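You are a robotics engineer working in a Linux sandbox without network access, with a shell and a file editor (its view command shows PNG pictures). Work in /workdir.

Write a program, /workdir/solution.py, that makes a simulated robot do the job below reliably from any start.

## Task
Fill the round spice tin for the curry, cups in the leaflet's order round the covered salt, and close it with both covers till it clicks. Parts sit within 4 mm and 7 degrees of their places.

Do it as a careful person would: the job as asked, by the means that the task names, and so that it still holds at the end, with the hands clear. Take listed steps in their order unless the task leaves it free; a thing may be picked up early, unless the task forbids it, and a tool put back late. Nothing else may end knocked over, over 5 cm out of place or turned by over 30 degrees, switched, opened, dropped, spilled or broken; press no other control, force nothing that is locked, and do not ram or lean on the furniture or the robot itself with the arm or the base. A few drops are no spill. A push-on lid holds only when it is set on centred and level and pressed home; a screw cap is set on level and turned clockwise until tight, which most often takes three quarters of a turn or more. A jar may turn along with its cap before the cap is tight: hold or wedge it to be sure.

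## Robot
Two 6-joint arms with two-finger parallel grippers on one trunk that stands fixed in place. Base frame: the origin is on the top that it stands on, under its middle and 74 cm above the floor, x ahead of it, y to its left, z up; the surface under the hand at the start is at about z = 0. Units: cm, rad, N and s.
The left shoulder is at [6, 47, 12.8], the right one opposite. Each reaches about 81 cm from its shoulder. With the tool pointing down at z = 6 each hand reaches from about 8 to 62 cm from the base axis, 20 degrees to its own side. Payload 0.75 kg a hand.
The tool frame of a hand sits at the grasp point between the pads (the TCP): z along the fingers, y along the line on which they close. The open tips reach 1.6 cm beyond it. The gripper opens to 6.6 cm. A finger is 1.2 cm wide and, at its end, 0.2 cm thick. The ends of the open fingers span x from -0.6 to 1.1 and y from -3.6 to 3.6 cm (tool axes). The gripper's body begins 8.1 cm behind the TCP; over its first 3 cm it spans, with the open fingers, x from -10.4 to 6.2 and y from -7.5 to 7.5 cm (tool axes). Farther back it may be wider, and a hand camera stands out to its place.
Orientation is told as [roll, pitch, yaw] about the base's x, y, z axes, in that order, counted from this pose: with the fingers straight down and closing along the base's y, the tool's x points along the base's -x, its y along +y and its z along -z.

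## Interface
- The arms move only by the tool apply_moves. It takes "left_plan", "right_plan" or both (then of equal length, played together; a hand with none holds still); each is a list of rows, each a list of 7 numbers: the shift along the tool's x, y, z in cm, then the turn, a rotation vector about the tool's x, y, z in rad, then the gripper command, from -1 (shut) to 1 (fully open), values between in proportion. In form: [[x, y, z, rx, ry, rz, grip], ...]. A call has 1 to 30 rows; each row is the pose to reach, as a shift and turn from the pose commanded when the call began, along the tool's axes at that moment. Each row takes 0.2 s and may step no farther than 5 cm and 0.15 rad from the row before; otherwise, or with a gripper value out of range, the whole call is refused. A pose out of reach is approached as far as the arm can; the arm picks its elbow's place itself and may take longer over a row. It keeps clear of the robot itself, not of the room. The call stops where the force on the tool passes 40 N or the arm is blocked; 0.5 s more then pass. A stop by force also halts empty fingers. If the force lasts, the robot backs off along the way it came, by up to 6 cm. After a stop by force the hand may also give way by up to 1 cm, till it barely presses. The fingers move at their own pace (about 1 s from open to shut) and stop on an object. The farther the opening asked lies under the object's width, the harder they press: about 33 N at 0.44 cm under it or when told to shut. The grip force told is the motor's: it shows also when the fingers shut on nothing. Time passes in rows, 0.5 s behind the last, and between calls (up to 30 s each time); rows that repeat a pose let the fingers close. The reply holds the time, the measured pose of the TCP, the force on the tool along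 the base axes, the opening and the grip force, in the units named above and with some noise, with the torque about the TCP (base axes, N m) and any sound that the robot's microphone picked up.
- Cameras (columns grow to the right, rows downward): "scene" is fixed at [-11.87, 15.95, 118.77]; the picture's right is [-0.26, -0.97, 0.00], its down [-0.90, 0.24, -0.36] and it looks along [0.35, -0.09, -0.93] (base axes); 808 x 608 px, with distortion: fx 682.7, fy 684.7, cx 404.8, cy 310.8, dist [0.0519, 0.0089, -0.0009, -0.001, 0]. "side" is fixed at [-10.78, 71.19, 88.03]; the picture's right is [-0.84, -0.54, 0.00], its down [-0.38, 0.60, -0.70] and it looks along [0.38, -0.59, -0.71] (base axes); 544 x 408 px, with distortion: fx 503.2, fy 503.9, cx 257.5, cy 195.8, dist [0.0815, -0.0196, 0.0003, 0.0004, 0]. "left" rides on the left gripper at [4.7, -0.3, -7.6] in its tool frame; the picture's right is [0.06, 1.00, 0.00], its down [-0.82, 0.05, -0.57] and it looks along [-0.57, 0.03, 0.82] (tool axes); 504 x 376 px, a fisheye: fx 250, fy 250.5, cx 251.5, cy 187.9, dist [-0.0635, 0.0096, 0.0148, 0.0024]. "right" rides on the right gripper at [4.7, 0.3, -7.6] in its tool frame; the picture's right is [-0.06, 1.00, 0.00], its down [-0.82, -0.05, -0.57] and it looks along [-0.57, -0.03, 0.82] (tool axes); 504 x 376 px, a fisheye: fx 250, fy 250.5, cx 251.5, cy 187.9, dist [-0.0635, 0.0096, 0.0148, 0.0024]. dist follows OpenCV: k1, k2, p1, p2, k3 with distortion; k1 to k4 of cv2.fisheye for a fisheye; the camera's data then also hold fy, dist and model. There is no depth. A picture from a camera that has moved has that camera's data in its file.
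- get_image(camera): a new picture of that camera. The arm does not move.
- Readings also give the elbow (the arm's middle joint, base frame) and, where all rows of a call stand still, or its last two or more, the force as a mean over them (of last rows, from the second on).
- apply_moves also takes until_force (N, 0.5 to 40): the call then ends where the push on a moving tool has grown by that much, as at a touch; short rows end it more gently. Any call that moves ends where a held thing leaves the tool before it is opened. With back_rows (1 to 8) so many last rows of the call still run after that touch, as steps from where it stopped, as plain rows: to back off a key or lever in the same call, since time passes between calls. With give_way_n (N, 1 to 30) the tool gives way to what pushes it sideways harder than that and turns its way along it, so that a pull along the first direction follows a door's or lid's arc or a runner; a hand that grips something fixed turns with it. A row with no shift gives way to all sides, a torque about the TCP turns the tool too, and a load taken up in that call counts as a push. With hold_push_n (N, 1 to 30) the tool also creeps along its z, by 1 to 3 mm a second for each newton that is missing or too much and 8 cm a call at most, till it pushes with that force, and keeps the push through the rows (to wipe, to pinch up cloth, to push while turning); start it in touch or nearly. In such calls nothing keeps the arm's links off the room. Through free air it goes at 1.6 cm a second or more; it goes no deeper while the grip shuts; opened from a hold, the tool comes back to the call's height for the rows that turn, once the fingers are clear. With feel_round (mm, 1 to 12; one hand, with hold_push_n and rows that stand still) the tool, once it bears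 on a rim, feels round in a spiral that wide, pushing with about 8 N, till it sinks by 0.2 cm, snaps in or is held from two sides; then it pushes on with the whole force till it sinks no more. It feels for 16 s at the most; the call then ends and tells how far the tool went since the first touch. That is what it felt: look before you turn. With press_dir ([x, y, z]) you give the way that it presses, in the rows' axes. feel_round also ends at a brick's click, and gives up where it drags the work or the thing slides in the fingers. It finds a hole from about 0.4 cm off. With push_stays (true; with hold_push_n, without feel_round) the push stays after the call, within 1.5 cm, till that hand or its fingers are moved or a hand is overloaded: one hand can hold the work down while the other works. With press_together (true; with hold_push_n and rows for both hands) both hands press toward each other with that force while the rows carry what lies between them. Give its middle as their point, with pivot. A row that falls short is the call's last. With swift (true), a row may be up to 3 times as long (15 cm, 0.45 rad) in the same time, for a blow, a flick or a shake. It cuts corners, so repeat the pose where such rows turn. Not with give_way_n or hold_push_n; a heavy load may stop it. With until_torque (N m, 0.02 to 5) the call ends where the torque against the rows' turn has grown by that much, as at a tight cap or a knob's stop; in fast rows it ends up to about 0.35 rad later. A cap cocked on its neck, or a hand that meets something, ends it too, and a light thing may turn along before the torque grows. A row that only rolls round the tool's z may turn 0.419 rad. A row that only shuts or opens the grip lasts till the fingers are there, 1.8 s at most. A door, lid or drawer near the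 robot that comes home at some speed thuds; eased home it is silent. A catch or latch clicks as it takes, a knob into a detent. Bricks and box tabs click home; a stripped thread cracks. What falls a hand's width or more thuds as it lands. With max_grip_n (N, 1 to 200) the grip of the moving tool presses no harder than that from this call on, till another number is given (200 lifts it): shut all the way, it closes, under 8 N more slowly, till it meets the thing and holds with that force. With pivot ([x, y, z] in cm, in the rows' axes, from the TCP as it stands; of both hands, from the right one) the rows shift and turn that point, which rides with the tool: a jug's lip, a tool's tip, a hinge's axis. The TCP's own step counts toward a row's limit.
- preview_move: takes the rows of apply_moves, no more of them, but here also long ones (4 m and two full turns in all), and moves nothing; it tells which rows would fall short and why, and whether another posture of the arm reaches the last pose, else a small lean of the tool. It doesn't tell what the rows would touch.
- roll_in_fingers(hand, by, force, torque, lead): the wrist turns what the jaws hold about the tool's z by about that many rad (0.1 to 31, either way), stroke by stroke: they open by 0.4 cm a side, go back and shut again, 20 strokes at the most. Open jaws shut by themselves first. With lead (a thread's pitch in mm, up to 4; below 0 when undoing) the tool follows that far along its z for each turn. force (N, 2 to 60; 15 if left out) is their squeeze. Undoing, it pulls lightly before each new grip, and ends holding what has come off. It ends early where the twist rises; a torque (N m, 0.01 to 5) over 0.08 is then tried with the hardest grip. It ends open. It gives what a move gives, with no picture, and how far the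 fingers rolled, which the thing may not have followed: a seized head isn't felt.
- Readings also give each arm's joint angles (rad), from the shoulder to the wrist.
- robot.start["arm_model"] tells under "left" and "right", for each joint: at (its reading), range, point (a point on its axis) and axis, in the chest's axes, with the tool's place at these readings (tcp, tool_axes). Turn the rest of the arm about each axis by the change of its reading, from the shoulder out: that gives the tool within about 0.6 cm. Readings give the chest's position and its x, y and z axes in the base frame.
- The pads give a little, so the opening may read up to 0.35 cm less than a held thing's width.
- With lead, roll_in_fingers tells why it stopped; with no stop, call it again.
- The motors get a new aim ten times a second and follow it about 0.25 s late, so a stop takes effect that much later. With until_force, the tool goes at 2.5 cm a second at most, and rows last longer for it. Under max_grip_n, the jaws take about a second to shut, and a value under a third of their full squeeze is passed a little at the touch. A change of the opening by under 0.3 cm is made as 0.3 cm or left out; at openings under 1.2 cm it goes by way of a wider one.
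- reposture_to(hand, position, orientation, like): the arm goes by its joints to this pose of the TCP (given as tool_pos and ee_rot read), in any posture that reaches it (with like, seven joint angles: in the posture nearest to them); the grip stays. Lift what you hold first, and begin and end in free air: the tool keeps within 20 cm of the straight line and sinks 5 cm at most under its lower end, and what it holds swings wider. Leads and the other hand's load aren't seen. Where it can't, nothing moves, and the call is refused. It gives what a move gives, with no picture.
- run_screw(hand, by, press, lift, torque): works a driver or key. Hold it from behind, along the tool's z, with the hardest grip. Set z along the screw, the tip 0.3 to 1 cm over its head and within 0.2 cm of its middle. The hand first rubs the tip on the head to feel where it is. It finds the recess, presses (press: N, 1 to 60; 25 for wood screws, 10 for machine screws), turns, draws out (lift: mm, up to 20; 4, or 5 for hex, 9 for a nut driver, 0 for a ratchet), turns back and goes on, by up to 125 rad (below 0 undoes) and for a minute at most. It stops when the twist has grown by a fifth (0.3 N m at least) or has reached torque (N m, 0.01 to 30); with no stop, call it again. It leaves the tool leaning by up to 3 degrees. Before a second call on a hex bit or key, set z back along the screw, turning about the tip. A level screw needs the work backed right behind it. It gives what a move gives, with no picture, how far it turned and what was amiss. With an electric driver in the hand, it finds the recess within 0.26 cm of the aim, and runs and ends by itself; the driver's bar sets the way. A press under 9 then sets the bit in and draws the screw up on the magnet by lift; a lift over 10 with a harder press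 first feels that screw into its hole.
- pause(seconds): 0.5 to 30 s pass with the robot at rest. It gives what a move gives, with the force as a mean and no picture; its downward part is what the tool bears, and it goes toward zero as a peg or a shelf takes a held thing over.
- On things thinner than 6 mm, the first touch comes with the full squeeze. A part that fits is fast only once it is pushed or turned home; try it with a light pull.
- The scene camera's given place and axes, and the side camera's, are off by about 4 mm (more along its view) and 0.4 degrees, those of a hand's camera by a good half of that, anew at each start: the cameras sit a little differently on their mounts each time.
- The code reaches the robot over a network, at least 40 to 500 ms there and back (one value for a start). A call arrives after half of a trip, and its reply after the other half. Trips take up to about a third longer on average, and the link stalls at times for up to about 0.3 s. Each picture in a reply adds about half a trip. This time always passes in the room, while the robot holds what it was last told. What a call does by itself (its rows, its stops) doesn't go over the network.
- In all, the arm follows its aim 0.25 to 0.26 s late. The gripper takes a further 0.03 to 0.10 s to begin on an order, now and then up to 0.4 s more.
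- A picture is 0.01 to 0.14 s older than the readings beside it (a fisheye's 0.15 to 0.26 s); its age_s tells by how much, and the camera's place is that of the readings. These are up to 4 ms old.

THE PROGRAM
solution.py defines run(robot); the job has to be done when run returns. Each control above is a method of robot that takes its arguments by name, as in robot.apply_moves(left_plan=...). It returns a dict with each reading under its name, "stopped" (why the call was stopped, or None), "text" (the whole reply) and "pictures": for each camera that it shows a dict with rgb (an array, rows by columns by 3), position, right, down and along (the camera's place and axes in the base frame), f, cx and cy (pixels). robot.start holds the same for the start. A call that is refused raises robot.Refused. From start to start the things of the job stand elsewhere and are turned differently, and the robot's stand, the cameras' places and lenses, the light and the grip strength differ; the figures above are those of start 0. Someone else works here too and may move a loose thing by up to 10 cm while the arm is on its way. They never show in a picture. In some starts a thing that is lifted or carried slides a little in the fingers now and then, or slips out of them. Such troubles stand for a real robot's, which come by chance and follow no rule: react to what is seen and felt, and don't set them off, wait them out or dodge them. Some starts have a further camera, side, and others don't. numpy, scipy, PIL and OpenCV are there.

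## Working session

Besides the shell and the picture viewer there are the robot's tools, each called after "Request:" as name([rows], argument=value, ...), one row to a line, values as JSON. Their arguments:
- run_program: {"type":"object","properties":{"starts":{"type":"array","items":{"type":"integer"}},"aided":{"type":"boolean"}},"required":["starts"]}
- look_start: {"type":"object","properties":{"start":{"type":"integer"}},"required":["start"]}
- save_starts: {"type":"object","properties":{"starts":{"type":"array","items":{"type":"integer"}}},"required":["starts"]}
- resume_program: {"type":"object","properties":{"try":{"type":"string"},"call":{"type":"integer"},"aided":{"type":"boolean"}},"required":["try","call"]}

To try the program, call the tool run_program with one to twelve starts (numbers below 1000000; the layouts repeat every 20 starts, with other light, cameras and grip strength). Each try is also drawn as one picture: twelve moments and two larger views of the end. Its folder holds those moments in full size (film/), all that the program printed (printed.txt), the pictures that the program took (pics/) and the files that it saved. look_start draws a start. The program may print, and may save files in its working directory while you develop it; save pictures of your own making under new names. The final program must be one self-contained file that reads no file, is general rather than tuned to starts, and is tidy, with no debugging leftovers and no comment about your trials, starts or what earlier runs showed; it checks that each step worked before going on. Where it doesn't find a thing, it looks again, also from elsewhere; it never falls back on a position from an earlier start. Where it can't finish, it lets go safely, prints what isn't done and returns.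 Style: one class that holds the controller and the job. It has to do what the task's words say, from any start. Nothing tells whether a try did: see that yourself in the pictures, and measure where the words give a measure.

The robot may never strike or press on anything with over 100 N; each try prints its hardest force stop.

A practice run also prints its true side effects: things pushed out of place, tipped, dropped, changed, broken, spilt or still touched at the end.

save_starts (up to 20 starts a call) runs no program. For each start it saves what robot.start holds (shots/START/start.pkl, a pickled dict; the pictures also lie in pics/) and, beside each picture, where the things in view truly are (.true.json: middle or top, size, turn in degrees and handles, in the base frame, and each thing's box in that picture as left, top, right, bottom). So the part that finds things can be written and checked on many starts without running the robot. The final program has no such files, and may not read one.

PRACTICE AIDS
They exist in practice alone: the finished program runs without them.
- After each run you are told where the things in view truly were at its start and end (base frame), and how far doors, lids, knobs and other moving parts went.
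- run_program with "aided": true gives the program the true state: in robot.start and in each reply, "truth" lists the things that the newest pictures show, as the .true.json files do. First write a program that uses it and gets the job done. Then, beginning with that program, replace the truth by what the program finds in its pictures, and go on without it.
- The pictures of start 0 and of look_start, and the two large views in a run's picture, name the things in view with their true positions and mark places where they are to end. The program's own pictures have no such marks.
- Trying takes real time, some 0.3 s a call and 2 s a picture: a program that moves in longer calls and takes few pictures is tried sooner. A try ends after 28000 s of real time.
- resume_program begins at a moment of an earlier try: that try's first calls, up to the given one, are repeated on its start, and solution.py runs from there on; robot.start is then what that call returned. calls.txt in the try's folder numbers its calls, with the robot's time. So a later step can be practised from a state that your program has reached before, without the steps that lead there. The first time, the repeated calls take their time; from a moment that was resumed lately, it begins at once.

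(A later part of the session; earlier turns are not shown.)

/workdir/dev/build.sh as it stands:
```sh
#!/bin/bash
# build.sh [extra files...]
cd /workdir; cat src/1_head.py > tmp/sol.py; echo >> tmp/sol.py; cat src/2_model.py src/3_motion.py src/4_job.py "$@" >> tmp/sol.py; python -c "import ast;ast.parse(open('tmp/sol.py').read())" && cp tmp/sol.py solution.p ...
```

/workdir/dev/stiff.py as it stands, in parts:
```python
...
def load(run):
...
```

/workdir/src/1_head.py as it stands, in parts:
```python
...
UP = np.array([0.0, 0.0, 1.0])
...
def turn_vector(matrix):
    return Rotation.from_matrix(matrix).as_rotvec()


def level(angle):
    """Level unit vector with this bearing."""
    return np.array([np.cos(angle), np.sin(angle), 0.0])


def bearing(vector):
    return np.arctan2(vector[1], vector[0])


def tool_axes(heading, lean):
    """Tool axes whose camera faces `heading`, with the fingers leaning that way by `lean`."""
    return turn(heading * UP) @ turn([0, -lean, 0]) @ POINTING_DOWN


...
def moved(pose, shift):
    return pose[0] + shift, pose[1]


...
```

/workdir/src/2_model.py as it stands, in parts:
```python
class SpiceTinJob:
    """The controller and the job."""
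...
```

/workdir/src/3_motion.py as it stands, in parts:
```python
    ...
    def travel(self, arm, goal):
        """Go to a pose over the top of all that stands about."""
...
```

Request:
run_program(starts=[0,1,3,4,5,6], aided=true)

```text
start 0: the program ran to its end; ended at 611 s after 354 calls; force stops 0; side effects: none; picture: runs/011_start0/film.png
truly, at the start (base frame, cm): round spice tin middle [42.2, -5.5, 3.3], turned -98.0 degrees; salt cup middle [29.4, -45.0, 1.7], turned -91.0 degrees; turmeric cup middle [43.7, 16.4, 1.7], turned 50.0 degrees; mustard seed cup middle [44.1, -24.8, 1.7], turned 138.0 degrees; chilli powder cup middle [53.6, 11.6, 1.7], turned -23.0 degrees; curry leaf cup middle [22.9, 4.4, 1.7], turned 158.0 degrees; split gram cup middle [13.7, 4.6, 1.7], turned -75.0 degrees; cumin cup middle [26.9, 35.9, 1.7], turned 81.0 degrees; flat inner cover middle [54.1, 37.2, 0.9], turned 85.0 degrees; salt cover middle [20.5, -25.7, 1.0], turned 158.0 degrees; domed cover middle [48.0, -43.3, 2.1], turned -165.0 degrees; leaflet middle [73.7, 2.5, 13.3], turned -91.0 degrees
truly, at the end (base frame, cm): round spice tin middle [42.1, -5.6, 3.3], turned -98.0 degrees; salt cup middle [42.0, -5.5, 2.1], turned -47.0 degrees; turmeric cup middle [35.7, -4.7, 2.1], turned -68.0 degrees; mustard seed cup middle [38.1, -10.5, 2.1], turned 151.0 degrees; chilli powder cup middle [44.5, -11.5, 2.1], turned -20.0 degrees; curry leaf cup middle [48.5, -6.5, 2.1], turned 91.0 degrees; split gram cup middle [46.0, -0.6, 2.1], turned -102.0 degrees; cumin cup middle [39.7, 0.3, 2.1], turned 40.0 degrees; flat inner cover middle [42.2, -5.5, 6.2], turned 42.0 degrees; salt cover middle [42.0, -5.5, 4.3], turned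 153.0 degrees; domed cover middle [42.1, -5.6, 7.7], turned -121.0 degrees
T 76 the chilli powder is not where it was
calls 354 time 611.0 cpu 30

start 1: the program ran to its end; ended at 399 s after 200 calls; force stops 0; side effects: none; picture: runs/011_start1/film.png
truly, at the start (base frame, cm): round spice tin middle [46.6, 11.7, 3.3], turned -110.0 degrees; salt cup middle [23.8, 18.0, 1.7], turned 158.0 degrees; turmeric cup middle [17.4, 27.2, 1.7], turned 102.0 degrees; mustard seed cup middle [20.7, -14.1, 1.7], turned -122.0 degrees; chilli powder cup middle [34.9, 36.7, 1.7], turned -65.0 degrees; curry leaf cup middle [8.0, 32.3, 1.7], turned -76.0 degrees; split gram cup middle [51.5, -8.4, 1.7], turned 86.0 degrees; cumin cup middle [33.5, 54.1, 1.7], turned 157.0 degrees; flat inner cover middle [52.0, 42.5, 0.9], turned -99.0 degrees; salt cover middle [26.4, 5.3, 1.0], turned -140.0 degrees; domed cover middle [44.5, -26.8, 2.1], turned -102.0 degrees
truly, at the end (base frame, cm): round spice tin middle [46.7, 11.7, 3.3], turned -110.0 degrees; salt cup middle [46.7, 11.8, 2.1], turned 174.0 degrees; turmeric cup middle [17.4, 27.2, 1.7], turned 102.0 degrees; mustard seed cup middle [20.7, -14.1, 1.7], turned -122.0 degrees; chilli powder cup middle [34.9, 36.7, 1.7], turned -65.0 degrees; curry leaf cup middle [8.0, 32.3, 1.7], turned -76.0 degrees; split gram cup middle [51.5, -8.4, 1.7], turned 86.0 degrees; cumin cup middle [33.5, 54.1, 1.7], turned 157.0 degrees; flat inner cover middle [52.0, 42.5, 0.9], turned -99.0 degrees; salt cover middle [26.4, 5.3, 1.0], turned -140.0 degrees; domed cover middle [44.5, -26.8, 2.1], turned -102.0 degrees
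T 56 the curry leaf is not between the fingers
T 84 the curry leaf is not between the fingers
T 112 the curry leaf is not between the fingers
T 140 the curry leaf is not between the fingers
T 168 the curry leaf is not between the fingers
T 196 the curry leaf is not between the fingers
Traceback (most recent call last):
  File "solution.py", line 1369, in run
    job.work()
    ~~~~~~~~^^
  File "solution.py", line 1259, in work
    self.install(self.things[name])
    ~~~~~~~~~~~~^^^^^^^^^^^^^^^^^^^
  File "solution.py", line 1251, in install
    raise Trouble(f"the {thing.name} is not in its place")
<run_path>.Trouble: the curry leaf is not in its place

calls 200 time 397.9 cpu 11

start 3: the program ran to its end; ended at 547 s after 361 calls; force stops 0; side effects: none; picture: runs/011_start3/film.png
truly, at the start (base frame, cm): round spice tin middle [43.0, 6.1, 3.3], turned 7.0 degrees; salt cup middle [24.8, -14.5, 1.7], turned -96.0 degrees; turmeric cup middle [21.0, 0.5, 1.7], turned -8.0 degrees; mustard seed cup middle [36.4, -15.5, 1.7], turned 143.0 degrees; chilli powder cup middle [3.2, 13.8, 1.7], turned -79.0 degrees; curry leaf cup middle [24.8, 10.5, 1.7], turned 115.0 degrees; split gram cup middle [45.8, -22.2, 1.7], turned -126.0 degrees; cumin cup middle [14.8, 11.3, 1.7], turned 89.0 degrees; flat inner cover middle [42.4, 33.5, 0.9], turned 123.0 degrees; salt cover middle [15.6, -35.3, 1.0], turned 135.0 degrees; domed cover middle [48.6, -45.6, 2.1], turned -117.0 degrees; leaflet middle [68.3, -1.6, 13.3], turned -89.0 degrees
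truly, at the end (base frame, cm): round spice tin middle [42.8, 6.1, 3.3], turned 7.0 degrees; salt cup middle [42.7, 6.0, 2.1], turned -70.0 degrees; turmeric cup middle [36.9, 8.5, 2.1], turned 29.0 degrees; mustard seed cup middle [37.7, 2.4, 2.1], turned 104.0 degrees; chilli powder cup middle [43.4, -0.2, 2.1], turned -84.0 degrees; curry leaf cup middle [48.5, 3.6, 2.1], turned 143.0 degrees; split gram cup middle [47.9, 10.0, 2.1], turned 41.0 degrees; cumin cup middle [41.9, 12.4, 2.1], turned 76.0 degrees; flat inner cover middle [42.8, 6.2, 6.2], turned 95.0 degrees; salt cover middle [42.7, 6.0, 4.3], turned -124.0 degrees; domed cover middle [42.8, 6.1, 7.7], turned -64.0 degrees
T 261 the right arm was stopped: stopped in row 3 (right hand): the held thi
calls 361 time 547.3 cpu 29

start 4: the program ran to its end; ended at 525 s after 324 calls; force stops 0; side effects: none; picture: runs/011_start4/film.png
truly, at the start (base frame, cm): round spice tin middle [40.0, 0.0, 3.3], turned -90.0 degrees; salt cup middle [44.9, -17.2, 1.7], turned 98.0 degrees; turmeric cup middle [52.0, 16.2, 1.7], turned -92.0 degrees; mustard seed cup middle [56.2, 4.8, 1.7], turned -96.0 degrees; chilli powder cup middle [16.8, 2.4, 1.7], turned -171.0 degrees; curry leaf cup middle [28.1, 18.7, 1.7], turned 104.0 degrees; split gram cup middle [17.0, -7.3, 1.7], turned -36.0 degrees; cumin cup middle [24.7, 39.6, 1.7], turned 145.0 degrees; flat inner cover middle [60.2, 36.2, 0.9], turned 122.0 degrees; salt cover middle [32.3, -27.7, 1.0], turned 72.0 degrees; domed cover middle [55.0, -38.4, 2.1], turned -26.0 degrees; leaflet middle [72.4, 0.0, 13.3], turned -90.0 degrees
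truly, at the end (base frame, cm): round spice tin middle [40.0, 0.1, 3.3], turned -90.0 degrees; salt cup middle [40.1, 0.1, 2.1], turned 116.0 degrees; turmeric cup middle [33.7, 0.2, 2.1], turned 113.0 degrees; mustard seed cup middle [36.8, -5.3, 2.1], turned -129.0 degrees; chilli powder cup middle [43.2, -5.4, 2.1], turned 50.0 degrees; curry leaf cup middle [46.5, 0.1, 2.1], turned 135.0 degrees; split gram cup middle [43.2, 5.7, 2.1], turned 100.0 degrees; cumin cup middle [36.9, 5.6, 2.1], turned 94.0 degrees; flat inner cover middle [40.1, 0.2, 6.2], turned 79.0 degrees; salt cover middle [40.1, 0.1, 4.3], turned 93.0 degrees; domed cover middle [40.0, 0.1, 7.7], turned 17.0 degrees
calls 324 time 525.3 cpu 26

start 5: the program ran to its end; ended at 489 s after 320 calls; force stops 0; side effects: none; picture: runs/011_start5/film.png
truly, at the start (base frame, cm): round spice tin middle [37.3, 5.0, 3.3], turned -89.0 degrees; salt cup middle [21.0, -7.5, 1.7], turned -64.0 degrees; turmeric cup middle [28.1, 23.7, 1.7], turned -6.0 degrees; mustard seed cup middle [31.5, -13.0, 1.7], turned 48.0 degrees; chilli powder cup middle [11.6, 25.7, 1.7], turned -87.0 degrees; curry leaf cup middle [11.9, 9.9, 1.7], turned 104.0 degrees; split gram cup middle [42.9, -11.9, 1.7], turned 40.0 degrees; cumin cup middle [46.7, 20.8, 1.7], turned 174.0 degrees; flat inner cover middle [42.1, 43.1, 0.9], turned -66.0 degrees; salt cover middle [7.7, -25.3, 1.0], turned -145.0 degrees; domed cover middle [36.4, -34.5, 2.1], turned 74.0 degrees; leaflet middle [63.4, -7.0, 13.3], turned -87.0 degrees
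truly, at the end (base frame, cm): round spice tin middle [37.1, 4.8, 3.3], turned -88.0 degrees; salt cup middle [37.0, 4.8, 2.1], turned -42.0 degrees; turmeric cup middle [30.7, 4.6, 2.1], turned 32.0 degrees; mustard seed cup middle [34.1, -0.7, 2.1], turned 45.0 degrees; chilli powder cup middle [40.3, -0.5, 2.1], turned -85.0 degrees; curry leaf cup middle [43.5, 5.0, 2.1], turned -178.0 degrees; split gram cup middle [40.1, 10.4, 2.1], turned -140.0 degrees; flat inner cover middle [37.0, 4.9, 6.2], turned -113.0 degrees; salt cover middle [37.0, 4.8, 4.3], turned -168.0 degrees; domed cover middle [37.1, 4.8, 7.7], turned 103.0 degrees
T 281 the domed cover is not where it was
calls 320 time 488.6 cpu 26

start 6: the program ran to its end; ended at 435 s after 286 calls; force stops 0; side effects: none; picture: runs/011_start6/film.png
truly, at the start (base frame, cm): round spice tin middle [35.0, -10.0, 3.3], turned -90.0 degrees; salt cup middle [16.8, -9.2, 1.7], turned 113.0 degrees; turmeric cup middle [30.4, 6.5, 1.7], turned -135.0 degrees; mustard seed cup middle [17.3, -20.9, 1.7], turned 106.0 degrees; chilli powder cup middle [13.3, 10.7, 1.7], turned -9.0 degrees; curry leaf cup middle [19.7, -0.4, 1.7], turned -166.0 degrees; split gram cup middle [39.6, -29.0, 1.7], turned 133.0 degrees; cumin cup middle [13.1, 21.4, 1.7], turned 26.0 degrees; flat inner cover middle [37.6, 32.3, 0.9], turned -41.0 degrees; salt cover middle [25.0, -42.0, 1.0], turned 105.0 degrees; domed cover middle [55.7, -51.3, 2.1], turned 118.0 degrees; leaflet middle [65.6, -11.2, 13.3], turned -90.0 degrees
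truly, at the end (base frame, cm): round spice tin middle [35.0, -10.0, 3.3], turned -90.0 degrees; salt cup middle [35.0, -10.1, 2.1], turned 94.0 degrees; turmeric cup middle [28.6, -10.1, 2.1], turned -43.0 degrees; mustard seed cup middle [31.8, -15.5, 2.1], turned 89.0 degrees; chilli powder cup middle [38.2, -15.5, 2.1], turned -167.0 degrees; curry leaf cup middle [41.3, -10.1, 2.1], turned 122.0 degrees; split gram cup middle [38.2, -4.4, 2.1], turned 163.0 degrees; cumin cup middle [31.7, -4.6, 2.1], turned 31.0 degrees; flat inner cover middle [35.1, -10.0, 6.2], turned -79.0 degrees; salt cover middle [35.0, -10.1, 4.3], turned 143.0 degrees; domed cover middle [35.0, -10.0, 7.7], turned 175.0 degrees
calls 286 time 435.1 cpu 21
```

```bash
cd /workdir
for s in 0 1 3 4 5 6; do echo "== $s"; grep -E "TROUBLE|MOVED|SLID|RELAY|heard|RELEASED|fingers 0 " runs/011_start$s/log.txt | cut -c1-190; done
```

```text
== 0
  25   46.4   fingers 0 -> 5.54 18.9 shift [ 0.06  0.05 -0.03]
  42   73.2    RELEASED salt [42.0, -5.7, 2.1] [0.4, 3.8] tilt 0 tin [42.1, -5.6, 3.3]
  53   89.3   fingers 0 -> 5.51 17.7 shift [0.   0.04 0.  ]
  70  115.0    RELEASED curry leaf [48.5, -6.5, 2.1] [0.4, 3.8] tilt 0 tin [42.1, -5.6, 3.3]
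  71  115.0 PICK chilli powder [53.56 11.37  0.  ] left cost 2.1 lean 15 shift 0.00 head -37 RELAY [24.  0.  0.]
  76  130.0 MOVED chilli powder [53.6, 11.6, 1.7] [58.0, 9.1, 1.7] 0 -23.0 -21.0
  76  130.0 TROUBLE the chilli powder is not where it was
  80  132.9 PICK chilli powder [57.9   8.95  0.  ] left cost 2.4 lean 30 shift 0.00 head -36 RELAY [24.  0.  0.]
  87  146.2   fingers 0 -> 5.51 18.4 shift [-0.06 -0.03 -0.05]
  96  164.4    RELEASED chilli powder [23.9, 0.1, 1.7] [0.0, 3.4] tilt 0 tin [42.1, -5.6, 3.3]
 105  184.4   fingers 0 -> 5.51 17.5 shift [ 0.   -0.03 -0.2 ]
 122  210.2    RELEASED chilli powder [44.5, -11.5, 2.1] [0.4, 3.8] tilt 0 tin [42.1, -5.6, 3.3]
 130  222.9   fingers 0 -> 5.46 18.0 shift [-0.1   0.02 -0.04]
 147  247.7    RELEASED mustard seed [38.1, -10.5, 2.1] [0.4, 3.8] tilt 0 tin [42.1, -5.6, 3.3]
 148  247.7 PICK turmeric [43.71 16.21  0.  ] left cost 1.8 lean 0 shift 0.00 head -39 RELAY [24.  0.  0.]
 157  267.5   fingers 0 -> 5.51 18.0 shift [-0.04  0.01 -0.14]
 166  284.1    RELEASED turmeric [23.9, 0.2, 1.7] [0.0, 3.4] tilt 0 tin [42.1, -5.6, 3.3]
 175  304.4   fingers 0 -> 5.49 19.0 shift [-0.03  0.01 -0.19]
 192  331.1    RELEASED turmeric [35.7, -4.7, 2.1] [0.4, 3.8] tilt 0 tin [42.1, -5.6, 3.3]
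 204  352.9   fingers 0 -> 5.49 17.2 shift [ 0.03 -0.03  0.05]
 221  379.5    RELEASED cumin [39.8, 0.3, 2.1] [0.4, 3.8] tilt 0 tin [42.1, -5.6, 3.3]
 231  401.6   fingers 0 -> 5.41 18.0 shift [ 0.06  0.   -0.12]
 249  429.5    RELEASED split gram [46.0, -0.6, 2.1] [0.4, 3.8] tilt 0 tin [42.1, -5.6, 3.3]
 260  446.3   fingers 0 -> 1.25 19.8 shift [-0.02 -0.02 -0.02]
 280  476.9    TEXT {} ['heard: snap'] None
 284  482.7    RELEASED salt cover [42.0, -5.5, 4.3] [3.3, 5.2] tilt 0 tin [42.1, -5.6, 3.3]
 303  519.2   fingers 0 -> 1.72 17.8 shift [ 0.07 -0.01  0.1 ]
 317  542.0    RELEASED flat cover [42.2, -5.5, 6.2] [5.2, 7.3] tilt 1 tin [42.1, -5.6, 3.3]
 333  572.5   fingers 0 -> 2.89 18.0 shift [ 0.   -0.07 -0.1 ]
 349  600.1    TEXT {} ['heard: snap'] None
 353  605.9    RELEASED domed cover [42.1, -5.6, 7.7] [5.6, 9.9] tilt 0 tin [42.1, -5.6, 3.3]
== 1
  15   32.4   fingers 0 -> 5.54 17.9 shift [ 0.04  0.06 -0.13]
  32   60.2    RELEASED salt [46.7, 11.8, 2.1] [0.4, 3.8] tilt 0 tin [46.7, 11.7, 3.3]
  56  109.0   fingers 0 -> 0.0 15.9 shift [ 0.06  0.06 -0.11]
  56  109.0 TROUBLE the curry leaf is not between the fingers
  84  166.0   fingers 0 -> 0.0 18.2 shift [ 0.    0.01 -0.09]
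  84  166.0 TROUBLE the curry leaf is not between the fingers
 112  223.0   fingers 0 -> 0.0 18.3 shift [-0.05  0.07 -0.17]
 112  223.0 TROUBLE the curry leaf is not between the fingers
 140  279.9   fingers 0 -> 0.0 18.9 shift [ 0.04  0.05 -0.12]
 140  279.9 TROUBLE the curry leaf is not between the fingers
 168  337.1   fingers 0 -> 0.0 5.1 shift [ 0.06  0.03 -0.07]
 168  337.1 TROUBLE the curry leaf is not between the fingers
 196  393.8   fingers 0 -> 0.0 5.9 shift [-0.04  0.09 -0.13]
 196  393.8 TROUBLE the curry leaf is not between the fingers
== 3
  18   32.9   fingers 0 -> 5.47 17.9 shift [-0.01  0.06 -0.24]
  35   55.1    RELEASED salt [43.0, 6.1, 2.1] [0.4, 3.8] tilt 0 tin [43.0, 6.1, 3.3]
  43   65.4   fingers 0 -> 5.4 17.5 shift [ 0.02 -0.01 -0.01]
  60   87.8    RELEASED curry leaf [48.7, 3.6, 2.1] [0.4, 3.8] tilt 0 tin [43.0, 6.1, 3.3]
  68   99.7   fingers 0 -> 5.51 18.2 shift [-0.    0.02 -0.13]
  91  130.2    RELEASED chilli powder [43.5, -0.2, 2.1] [0.4, 3.8] tilt 0 tin [42.9, 6.1, 3.3]
  92  130.2 PICK mustard seed [ 36.39 -15.21   0.  ] right cost 2.0 lean 0 shift 0.00 head 46 RELAY [14.  -7.5  0. ]
 103  151.8   fingers 0 -> 5.47 19.4 shift [-0.01 -0.08 -0.01]
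 112  167.3    RELEASED mustard seed [14.1, -7.6, 1.7] [0.0, 3.4] tilt 0 tin [42.9, 6.1, 3.3]
 122  187.1   fingers 0 -> 5.4 19.6 shift [ 0.01  0.02 -0.04]
 146  217.1    RELEASED mustard seed [37.8, 2.4, 2.1] [0.4, 3.8] tilt 0 tin [42.9, 6.1, 3.3]
 154  228.4   fingers 0 -> 5.55 17.8 shift [ 0.01 -0.02 -0.04]
 165  242.5  look left 6  inn [ 0.01  0.01 -0.02] HELD 0.83 SLID off [0.26 0.07 3.56] at [37.08  8.93  2.01] tilt [ 0.7 -0.2] true [37.1, 8.6] [1.8, 5.3] 1
 171  251.2    RELEASED turmeric [37.0, 8.6, 2.1] [0.4, 3.8] tilt 0 tin [42.9, 6.1, 3.3]
 179  261.5   fingers 0 -> 5.51 18.2 shift [-0.   -0.06 -0.04]
 196  284.6    RELEASED cumin [42.0, 12.5, 2.1] [0.4, 3.8] tilt 0 tin [42.8, 6.2, 3.3]
 197  284.6 PICK split gram [ 45.84 -21.89   0.  ] right cost 2.3 lean 0 shift 0.00 head 32 RELAY [14.  0.  0.]
 205  300.8   fingers 0 -> 5.43 17.3 shift [ 0.01 -0.02 -0.04]
 207  303.6  look right 1  inn [-0.01  0.01 -0.  ] HELD 0.90 SLID off [0.36 0.15 3.69] at [ 45.77 -21.9    7.92] tilt [ 3.7 -2.1] true [45.9, -22.3] [7.9, 11.3] 0
 214  317.3    RELEASED split gram [14.1, 0.0, 1.7] [0.0, 3.4] tilt 0 tin [42.8, 6.2, 3.3]
 224  337.2   fingers 0 -> 5.43 17.7 shift [ 0.03 -0.01 -0.04]
 242  362.9    RELEASED split gram [47.9, 10.1, 2.1] [0.4, 3.8] tilt 0 tin [42.8, 6.2, 3.3]
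 260  390.2   fingers 0 -> 1.25 19.5 shift [-0.2  -0.08 -0.14]
 261  391.8 TROUBLE the right arm was stopped: stopped in row 3 (right hand): the held thing left the tool; the commanded pose is now the measured one
 265  395.8    RELEASED salt cover [15.6, -35.9, 1.0] [0.0, 1.9] tilt 0 tin [42.8, 6.2, 3.3]
 273  405.2   fingers 0 -> 1.29 19.0 shift [-0.03  0.02 -0.02]
 294  434.9    TEXT {} ['heard: snap'] None
 298  440.3    RELEASED salt cover [42.7, 6.1, 4.3] [3.3, 5.2] tilt 0 tin [42.8, 6.1, 3.3]
 312  465.2   fingers 0 -> 1.71 17.9 shift [ 0.   -0.03 -0.1 ]
 326  483.6    RELEASED flat cover [42.8, 6.3, 6.2] [5.2, 7.3] tilt 1 tin [42.8, 6.1, 3.3]
 340  510.2   fingers 0 -> 2.93 19.1 shift [-0.09 -0.01 -0.16]
 348  523.0  look right 0  inn [ 0.  0. -0.] HELD 0.77 SLID off [ 1.69 -0.07  4.38] at [42.66  6.45  6.49] tilt [-0.3 -0.1] true [42.6, 6.0] [6.5, 10.9] 0
 356  536.2    TEXT {} ['heard: snap'] None
 360  541.5    RELEASED domed cover [42.8, 6.1, 7.7] [5.6, 9.9] tilt 0 tin [42.8, 6.1, 3.3]
== 4
  16   34.0   fingers 0 -> 5.54 18.5 shift [ 0.    0.   -0.02]
  33   56.7    RELEASED salt [40.0, 0.1, 2.1] [0.4, 3.8] tilt 0 tin [40.0, 0.1, 3.3]
  42   73.4   fingers 0 -> 5.37 19.3 shift [-0.01  0.01 -0.09]
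  57   94.8    RELEASED curry leaf [46.5, 0.0, 2.1] [0.4, 3.8] tilt 0 tin [40.1, 0.0, 3.3]
  72  122.7   fingers 0 -> 5.51 17.5 shift [-0.01  0.01  0.04]
  89  148.3    RELEASED chilli powder [43.2, -5.6, 2.1] [0.4, 3.8] tilt 0 tin [40.1, 0.0, 3.3]
  90  148.3 PICK mustard seed [56.15  5.13  0.  ] left cost 2.9 lean 35 shift 0.00 head -65 RELAY [21.5  2.5  0. ]
 100  170.8   fingers 0 -> 5.44 18.5 shift [-0.04 -0.02 -0.05]
 109  186.8    RELEASED mustard seed [21.5, 2.3, 1.7] [0.0, 3.4] tilt 0 tin [40.1, 0.0, 3.3]
 123  211.9   fingers 0 -> 5.47 18.2 shift [-0.03  0.02 -0.13]
 140  234.8    RELEASED mustard seed [36.9, -5.4, 2.1] [0.4, 3.8] tilt 0 tin [40.1, 0.0, 3.3]
 150  253.2   fingers 0 -> 5.47 19.4 shift [-0.07  0.   -0.11]
 169  281.8    RELEASED turmeric [33.7, 0.1, 2.1] [0.4, 3.8] tilt 0 tin [40.1, 0.0, 3.3]
 181  300.9   fingers 0 -> 5.51 18.4 shift [-0.03  0.02 -0.03]
 198  325.3    RELEASED cumin [37.0, 5.6, 2.1] [0.4, 3.8] tilt 0 tin [40.1, 0.0, 3.3]
 207  337.5   fingers 0 -> 5.51 19.1 shift [-0.02  0.03 -0.12]
 211  346.6  look left 5  inn [-0.09 -0.04  0.16] HELD 0.98 SLID off [1.01 0.06 3.67] at [42.81  5.2   8.99] tilt [0.9 0.3] true [42.9, 5.1] [8.8, 12.2] 0
 224  363.2    RELEASED split gram [43.2, 5.8, 2.1] [0.4, 3.8] tilt 0 tin [40.1, 0.2, 3.3]
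 234  380.1   fingers 0 -> 1.26 17.8 shift [-0.04  0.01 -0.09]
 250  402.7    TEXT {} ['heard: snap'] None
 254  408.1    RELEASED salt cover [40.1, 0.2, 4.3] [3.3, 5.2] tilt 0 tin [40.1, 0.2, 3.3]
 267  432.9   fingers 0 -> 1.7 18.6 shift [-0.03 -0.01 -0.06]
 281  453.0    RELEASED flat cover [40.1, 0.2, 6.2] [5.3, 7.2] tilt 1 tin [40.1, 0.2, 3.3]
 300  485.3   fingers 0 -> 2.92 19.4 shift [ 0.07 -0.1  -0.06]
 319  514.1    TEXT {} ['heard: snap'] None
 323  520.0    RELEASED domed cover [40.0, 0.1, 7.7] [5.6, 9.9] tilt 0 tin [40.0, 0.1, 3.3]
== 5
  15   27.8   fingers 0 -> 5.54 18.2 shift [-0.01 -0.01 -0.03]
  17   30.8  look left 2  inn [-0.    0.05 -0.03] HELD 0.97 SLID off [ 0.62 -0.02  4.03] at [20.74 -7.99  7.45] tilt [ 0.7 -1.6] true [20.9, -7.5] [7.6, 11.1] 1
  32   49.8    RELEASED salt [37.3, 5.1, 2.1] [0.4, 3.8] tilt 0 tin [37.3, 5.0, 3.3]
  45   65.9   fingers 0 -> 5.46 17.7 shift [-0.   -0.05  0.06]
  63   91.1    RELEASED curry leaf [43.7, 5.1, 2.1] [0.4, 3.8] tilt 0 tin [37.3, 5.0, 3.3]
  71  102.2   fingers 0 -> 5.54 17.6 shift [ 0.01 -0.   -0.07]
  88  125.9    RELEASED chilli powder [40.5, -0.4, 2.1] [0.4, 3.8] tilt 0 tin [37.3, 5.0, 3.3]
  97  143.1   fingers 0 -> 5.46 19.1 shift [-0.09 -0.11 -0.15]
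 115  166.7    RELEASED mustard seed [34.2, -0.5, 2.1] [0.4, 3.8] tilt 0 tin [37.3, 5.0, 3.3]
 125  183.9   fingers 0 -> 5.5 19.0 shift [-0.01  0.03 -0.04]
 127  186.7  look left 5  inn [ 0.05  0.01 -0.04] HELD 0.98 SLID off [ 0.26 -0.01  3.92] at [28.   23.4   8.08] tilt [ 2.1 -0. ] true [28.2, 23.8] [8.0, 11.4] 0
 142  206.0    RELEASED turmeric [30.9, 4.8, 2.1] [0.4, 3.8] tilt 0 tin [37.3, 5.0, 3.3]
 150  216.2   fingers 0 -> 5.42 17.9 shift [-0.02 -0.03 -0.06]
 167  238.0    RELEASED cumin [34.1, 10.5, 2.1] [0.4, 3.8] tilt 0 tin [37.3, 5.0, 3.3]
 168  238.0 PICK split gram [ 42.74 -12.24   0.  ] right cost 2.5 lean 0 shift 0.00 head 43 RELAY [14.  0.  0.]
 178  258.0   fingers 0 -> 5.42 19.9 shift [-0.02 -0.02 -0.05]
 187  273.6    RELEASED split gram [14.1, 0.5, 1.7] [0.0, 3.4] tilt 0 tin [37.3, 5.0, 3.3]
 196  292.3   fingers 0 -> 5.42 18.4 shift [ 0.03 -0.03 -0.05]
 200  301.7  look left 5  inn [-0.1  -0.04 -0.16] HELD 0.99 SLID off [1.17 0.06 3.44] at [39.81  9.72  8.84] tilt [1.4 0.3] true [40.1, 10.3] [8.7, 12.1] 0
 213  317.6    RELEASED split gram [40.3, 10.8, 2.1] [0.4, 3.8] tilt 0 tin [37.3, 5.1, 3.3]
 222  333.2   fingers 0 -> 1.25 19.6 shift [ 0.   -0.03 -0.03]
 226  341.2  look right 7  inn [-0.02 -0.2  -0.04] HELD 0.77 SLID off [ 0.74 -0.08  2.86] at [37.2   4.23  7.36] tilt [1.6 1.4] true [37.3, 4.8] [7.5, 9.6] 1
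 235  351.2  look right 6  inn [-0.   -0.02  0.  ] HELD 1.00 SLID off [ 0.62 -0.07  2.73] at [37.06  4.66  3.37] tilt [0.2 0.2] true [37.1, 5.1] [3.4, 5.4] 1
 240  360.5    TEXT {} ['heard: snap'] None
 244  365.8    RELEASED salt cover [37.1, 5.1, 4.3] [3.3, 5.2] tilt 0 tin [37.2, 5.1, 3.3]
 257  389.6   fingers 0 -> 1.72 18.3 shift [-0.05 -0.01 -0.13]
 268  405.4  look left 1  inn [ 0.01  0.02 -0.  ] HELD 1.00 SLID off [0.23 0.   2.37] at [37.06  4.61  5.29] tilt [-0.3 -1. ] true [37.2, 5.2] [5.2, 7.3] 1
 271  409.1    RELEASED flat cover [37.2, 5.2, 6.2] [5.2, 7.3] tilt 1 tin [37.2, 5.1, 3.3]
 281  428.7 MOVED domed cover [36.4, -34.5, 2.1] [36.8, -26.5, 2.1] 0 74.0 74.0
 281  428.7 TROUBLE the domed cover is not where it was
 296  448.5   fingers 0 -> 2.89 18.2 shift [ 0.02 -0.06 -0.1 ]
 315  477.7    TEXT {} ['heard: snap'] None
 319  483.0    RELEASED domed cover [37.1, 4.8, 7.7] [5.6, 9.9] tilt 0 tin [37.1, 4.8, 3.3]
== 6
  15   28.4   fingers 0 -> 5.54 17.7 shift [-0.02 -0.07 -0.16]
  32   50.8    RELEASED salt [34.9, -9.9, 2.1] [0.4, 3.8] tilt 0 tin [35.0, -10.0, 3.3]
  40   61.3   fingers 0 -> 5.48 17.9 shift [-0.01 -0.15 -0.24]
  57   84.7    RELEASED curry leaf [41.3, -10.1, 2.1] [0.4, 3.8] tilt 0 tin [35.0, -10.0, 3.3]
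  65   96.8   fingers 0 -> 5.54 17.2 shift [-0.03 -0.14 -0.25]
  83  124.5    RELEASED chilli powder [38.2, -15.4, 2.1] [0.4, 3.8] tilt 0 tin [35.0, -10.0, 3.3]
  91  137.4   fingers 0 -> 5.51 18.2 shift [-0.01 -0.06 -0.08]
 108  160.0    RELEASED mustard seed [31.8, -15.5, 2.1] [0.4, 3.8] tilt 0 tin [35.0, -10.0, 3.3]
 119  175.7   fingers 0 -> 5.45 17.5 shift [0.03 0.17 0.03]
 136  199.9    RELEASED turmeric [28.6, -10.1, 2.1] [0.4, 3.8] tilt 0 tin [35.0, -10.0, 3.3]
 149  220.0   fingers 0 -> 5.48 17.3 shift [ 0.05 -0.09 -0.22]
 166  243.4    RELEASED cumin [31.7, -4.6, 2.1] [0.4, 3.8] tilt 0 tin [35.0, -10.0, 3.3]
 176  257.1   fingers 0 -> 5.4 17.3 shift [-0.04 -0.03 -0.12]
 193  280.4    RELEASED split gram [38.2, -4.4, 2.1] [0.4, 3.8] tilt 0 tin [35.0, -10.0, 3.3]
 201  292.0   fingers 0 -> 1.27 19.1 shift [-0.06 -0.03 -0.13]
 217  317.1    TEXT {} ['heard: snap'] None
 221  322.7    RELEASED salt cover [35.1, -10.0, 4.3] [3.3, 5.2] tilt 0 tin [35.0, -10.0, 3.3]
 234  347.6   fingers 0 -> 1.7 18.3 shift [ 0.04  0.   -0.01]
 248  368.3    RELEASED flat cover [35.1, -10.0, 6.2] [5.2, 7.3] tilt 1 tin [35.0, -10.0, 3.3]
 264  396.9   fingers 0 -> 2.94 17.9 shift [-0.02  0.05 -0.04]
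 281  424.9    TEXT {} ['heard: snap'] None
 285  430.4    RELEASED domed cover [35.0, -10.0, 7.7] [5.6, 9.9] tilt 0 tin [35.0, -10.0, 3.3]
```

```bash
cd /workdir; cut -c1-200 runs/011_start1/log.txt | awk '($1>=33 && $1<=60)'; S=1 C=3 python dev/replay.py runs/011_start1 35 45 55
```

```text
  33   60.2  look scene 10  
  33   60.2 PICK curry leaf [ 7.95 32.29  0.  ] left cost 0.8 lean 10 shift 0.00 head -107 
  34   66.8   move l 17 by [-38.78  20.8    2.32] err [ 0.1   0.28 -0.1 ] [-1.4 -1.2  0.4] F [ 2. -4.  1.] op 6.59 b [-11  13  -4  18   4 -20]
  35   66.8  look left 2  inn [ 0.03 -0.03  0.08]
  36   69.6    TEXT {} ["left hand out of reach, approached as far as the arm can: row 6 (row 6: the arm would meet the robot's body; short by 0.9 cm and 0.0 rad)"] None
  36   69.6   move l 7 by [-0.11 -0.26 -6.28] err [0.22 0.   1.23] [ 0.1  0.  -0. ] F [-2.  0.  5.] op 6.59 b [  7  39  30  19 -40  -8]
  37   69.6  look left 2  inn [-0.01  0.04  0.01]
  38   71.3    TEXT {} ["left hand out of reach, approached as far as the arm can: row 1 (row 1: the arm would meet the robot's body; short by 0.5 cm and 0.017 rad)"] None
  38   71.3   move l 3 by [-0.2  -0.05 -1.25] err [0.2  0.08 1.22] [ 0.2  0.1 -0.1] F [-2.  0.  4.] op 6.59 b [ 25  40  40  21 -40   4]
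  39   72.6    TEXT {} ["left hand out of reach, approached as far as the arm can: row 2 (row 2: the arm would meet the robot's body; short by 0.6 cm and 0.0 rad)"] None
  39   72.6   move l 3 by [-0.2  -0.08 -1.22] err [-0.19  0.75  1.22] [ 2.1  0.6 -0.5] F [ 0. -0. -4.] op 6.59 b [ 28  40  40  27 -40   2]
  40   74.6   move l 3 by [ 0.19 -0.75 -1.22] err [-0.19  0.24  1.79] [ 1.   0.5 -0.7] F [1. 1. 3.] op 6.59 b [ 29  40  40  27 -40   4]
  41   76.7   move l 4 by [ 0.19 -0.24 -1.79] err [-0.22  0.22  1.83] [ 0.9  0.7 -0.7] F [-1.  1.  4.] op 6.59 b [ 31  40  40  25 -40   7]
  42   78.8   move l 4 by [ 0.22 -0.22 -1.83] err [-0.25  0.27  1.82] [ 0.9  0.6 -0.6] F [0. 1. 3.] op 6.59 b [ 28  40  40  26 -40   4]
  43   80.8   move l 4 by [ 0.25 -0.27 -1.82] err [-0.17  0.31  1.79] [ 0.7  0.5 -0.8] F [-1.  1.  3.] op 6.59 b [ 34  40  40  24 -40  13]
  44   82.9   move l 4 by [ 0.17 -0.31 -1.79] err [-0.21  0.32  1.78] [ 0.8  0.5 -0.3] F [0. 1. 3.] op 6.59 b [ 34  40  40  25 -40   6]
  45   85.0   move l 4 by [ 0.21 -0.32 -1.78] err [-0.27  0.26  1.82] [ 1.   0.7 -0.9] F [-1.  1.  4.] op 6.59 b [ 32  40  40  24 -40   8]
  46   86.6    TEXT {} ["left hand out of reach, approached as far as the arm can: row 3 (row 3: the arm would meet the robot's body; short by 0.3 cm and 0.0 rad)"] None
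  46   86.6   move l 6 by [ 0.27 -0.26 -3.92] err [-0.3   0.56  4.03] [ 1.9  0.9 -1.3] F [-1. -3.  2.] op 6.59 b [ 36  40  40  34 -40   3]
  47   88.8   move l 5 by [ 0.3  -0.56 -4.03] err [-0.57  0.38  4.16] [ 1.6  1.2 -1.4] F [0. 1. 3.] op 6.59 b [ 25  40  40  39 -40 -14]
  48   91.2   move l 5 by [ 0.57 -0.38 -4.16] err [-0.57  0.23  4.13] [ 1.3  1.6 -1.3] F [-1.  0.  3.] op 6.59 b [ 22  40  40  34 -40 -19]
  49   93.5   move l 5 by [ 0.57 -0.23 -4.13] err [-0.45  0.36  4.1 ] [ 1.2  1.1 -2. ] F [-0.  1.  4.] op 6.59 b [ 23  40  40  35 -40 -12]
  50   95.9   move l 5 by [ 0.45 -0.36 -4.1 ] err [-0.42  0.43  4.1 ] [ 1.3  1.1 -1.7] F [-1.  1.  4.] op 6.59 b [ 26  40  40  36 -40  -7]
  51   98.2   move l 5 by [ 0.42 -0.43 -4.1 ] err [-0.61  0.5   4.2 ] [ 1.3  1.4 -1.1] F [-1.  1.  3.] op 6.59 b [ 22  40  40  35 -40 -21]
  52  100.6   move l 5 by [ 0.61 -0.5  -4.2 ] err [-0.44  0.33  4.08] [ 1.2  1.3 -2.1] F [-1.  1.  3.] op 6.59 b [ 28  40  40  31 -40  -3]
  53  102.9   move l 5 by [ 0.44 -0.33 -4.08] err [-0.45  0.43  4.14] [ 1.4  1.1 -1.5] F [0. 1. 4.] op 6.59 b [ 27  40  40  35 -40  -8]
  54  105.2   move l 5 by [ 0.45 -0.43 -4.14] err [-0.54  0.37  4.15] [ 1.2  1.4 -1.6] F [-1.  0.  3.] op 6.59 b [ 27  40  40  32 -40  -6]
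  55  105.2  look left 2  inn [ 0.01  0.01 -0.02]
  56  109.0    TEXT {'max_grip_n': 20} [] None
  56  109.0   fingers 0 -> 0.0 15.9 shift [ 0.06  0.06 -0.11]
  56  109.0 TROUBLE the curry leaf is not between the fingers
  57  110.7   fingers 0.6 -> 0.61 0.1 shift [ 0.01  0.03 -0.03]
  58  113.1   move l 4 by [0.   0.   2.33] err [-0.3  -0.21  3.85] [ 1.2  1.1 -1.7] F [ 1. -0. -4.] op 0.61 b [ 26  40  40  21 -40   3]
  59  113.1  look left 2  inn [ 0.01 -0.05 -0.02]
  60  113.1  look right 2  inn [-0.01  0.13  0.02]
  35   66.8  look left 2  inn [ 0.03 -0.03  0.08]
  55  105.2  look left 2  inn [ 0.01  0.01 -0.02]
```

View /workdir/runs/011_start1/film.png

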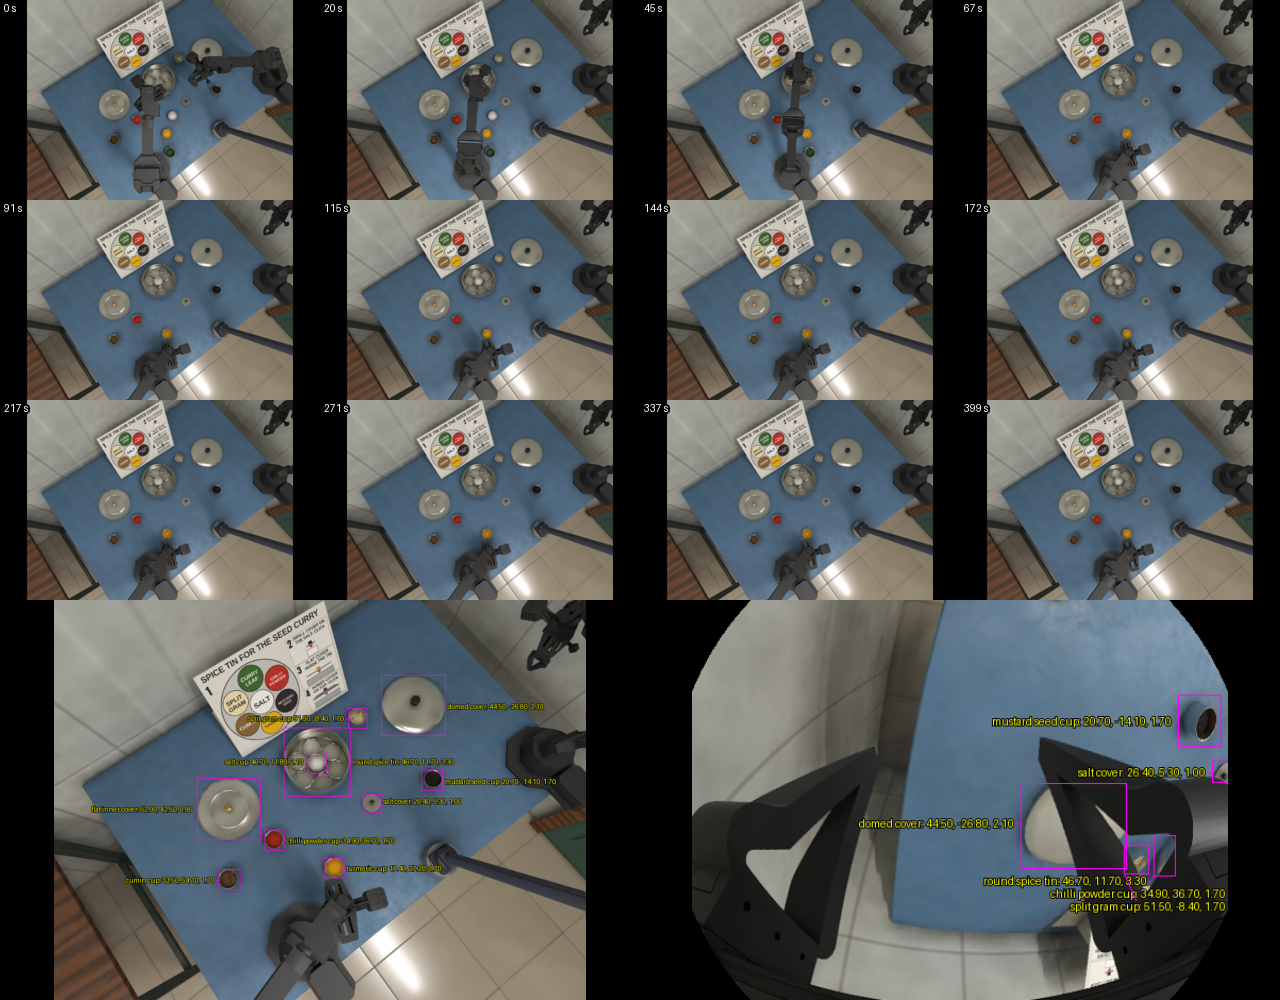

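```bash
cd /workdir; cat > dev/x_self.py <<'E'

def run(robot):
    import pickle, re
    job = SpiceTinJob(robot); arm = job.arms['left']; out = []
    def preview(poses):
        place, axes = arm.command
        rows = [np.r_[(p - place) @ axes, turn_vector(axes.T @ R), 1].tolist() for p, R in poses]
        return robot.preview_move(left_plan=rows)['text']
    job.travel(arm, (np.array([20, 25, 20.]), tool_axes(-1.0, 0)))
    for az in (-90, -20, -130):
        for lean in (-20, -10, 0, 10):
            for roll in (0, 45, -45, 90, -90, 135, -135):
                if az != -90 and lean in (-20, 10): continue
                a = np.radians(az); R = tool_axes(a + np.radians(roll), np.radians(lean))
                rs = np.arange(24, 10, -0.5)
                poses = [(arm.shoulder * [1, 1, 0] + r * level(a) + 3.8 * UP, R) for r in rs]
                try: t = preview([moved(poses[0], 12 * UP)] + poses)
                except robot.Refused as e: t = 'REFUSED ' + str(e)
                out.append(('sh', az, lean, roll, t))
    for az in (0, 45, 90):
        for roll in (0, 60, -60, 120, -120):
            a = np.radians(az); rs = np.arange(20, 6, -0.5)
            h = bearing(12 * level(a) - arm.shoulder); R = tool_axes(h + np.radians(roll), 0)
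            poses = [(r * level(a) + 3.8 * UP, R) for r in rs]
            try: t = preview([moved(poses[0], 12 * UP)] + poses)
            except robot.Refused as e: t = 'REFUSED ' + str(e)
            out.append(('pole', az, 0, roll, t))
    pickle.dump(out, open('self.pkl', 'wb'))
E
dev/build.sh dev/x_self.py
```

```text
(no output)
```

Request:
run_program(starts=[1], aided=true)

```text
start 1: the program ran to its end; ended at 32 s after 72 calls; force stops 0; side effects: none; picture: runs/012_start1/film.png
truly, at the start (base frame, cm): round spice tin middle [46.6, 11.7, 3.3], turned -110.0 degrees; salt cup middle [23.8, 18.0, 1.7], turned 158.0 degrees; turmeric cup middle [17.4, 27.2, 1.7], turned 102.0 degrees; mustard seed cup middle [20.7, -14.1, 1.7], turned -122.0 degrees; chilli powder cup middle [34.9, 36.7, 1.7], turned -65.0 degrees; curry leaf cup middle [8.0, 32.3, 1.7], turned -76.0 degrees; split gram cup middle [51.5, -8.4, 1.7], turned 86.0 degrees; cumin cup middle [33.5, 54.1, 1.7], turned 157.0 degrees; flat inner cover middle [52.0, 42.5, 0.9], turned -99.0 degrees; salt cover middle [26.4, 5.3, 1.0], turned -140.0 degrees; domed cover middle [44.5, -26.8, 2.1], turned -102.0 degrees
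truly, at the end (base frame, cm): round spice tin middle [46.6, 11.7, 3.3], turned -110.0 degrees; salt cup middle [23.8, 18.0, 1.7], turned 158.0 degrees; turmeric cup middle [17.4, 27.2, 1.7], turned 102.0 degrees; mustard seed cup middle [20.7, -14.1, 1.7], turned -122.0 degrees; chilli powder cup middle [34.9, 36.7, 1.7], turned -65.0 degrees; curry leaf cup middle [8.0, 32.3, 1.7], turned -76.0 degrees; split gram cup middle [51.5, -8.4, 1.7], turned 86.0 degrees; cumin cup middle [33.5, 54.1, 1.7], turned 157.0 degrees; flat inner cover middle [52.0, 42.5, 0.9], turned -99.0 degrees; salt cover middle [26.4, 5.3, 1.0], turned -140.0 degrees; domed cover middle [44.5, -26.8, 2.1], turned -102.0 degrees
```

```bash
cd /workdir; d=$(ls -d runs/* | tail -1); python - $d <<'E'
import pickle,sys
o=pickle.load(open(sys.argv[1]+'/self.pkl','rb'))
for x in o[:3]+o[-2:]: print(x[:4],x[4][:700]);print()
E
```

```text
('sh', -90, -20, 0) left hand would fall short: row 27, 28, 29 (row 27: the arm would meet the robot's body; short by 0.6 cm and 0.0 rad; no clear posture reaches the last pose from here)

('sh', -90, -20, 45) left hand would fall short: row 23, 24, 25, 26, 27, 28, 29 (row 23: the arm would meet the robot's body; short by 0.7 cm and 0.0 rad; no clear posture reaches the last pose from here)

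('sh', -90, -20, -45) left hand would fall short: row 20, 21, 22, 23, 24, 25, 26, 27, 28, 29 (row 20: the arm would meet the robot's body; short by 0.6 cm and 0.0 rad; no clear posture reaches the last pose from here)

('pole', 90, 0, 120) left hand would fall short: row 23, 24, 25, 26, 27, 28, 29 (row 23: the arm would meet the robot's body; short by 0.6 cm and 0.0 rad; no clear posture reaches the last pose from here)

('pole', 90, 0, -120) left hand would fall short: row 24, 25, 26, 27, 28, 29 (row 24: the arm would meet the robot's body; short by 0.5 cm and 0.0 rad; no clear posture reaches the last pose from here)
```

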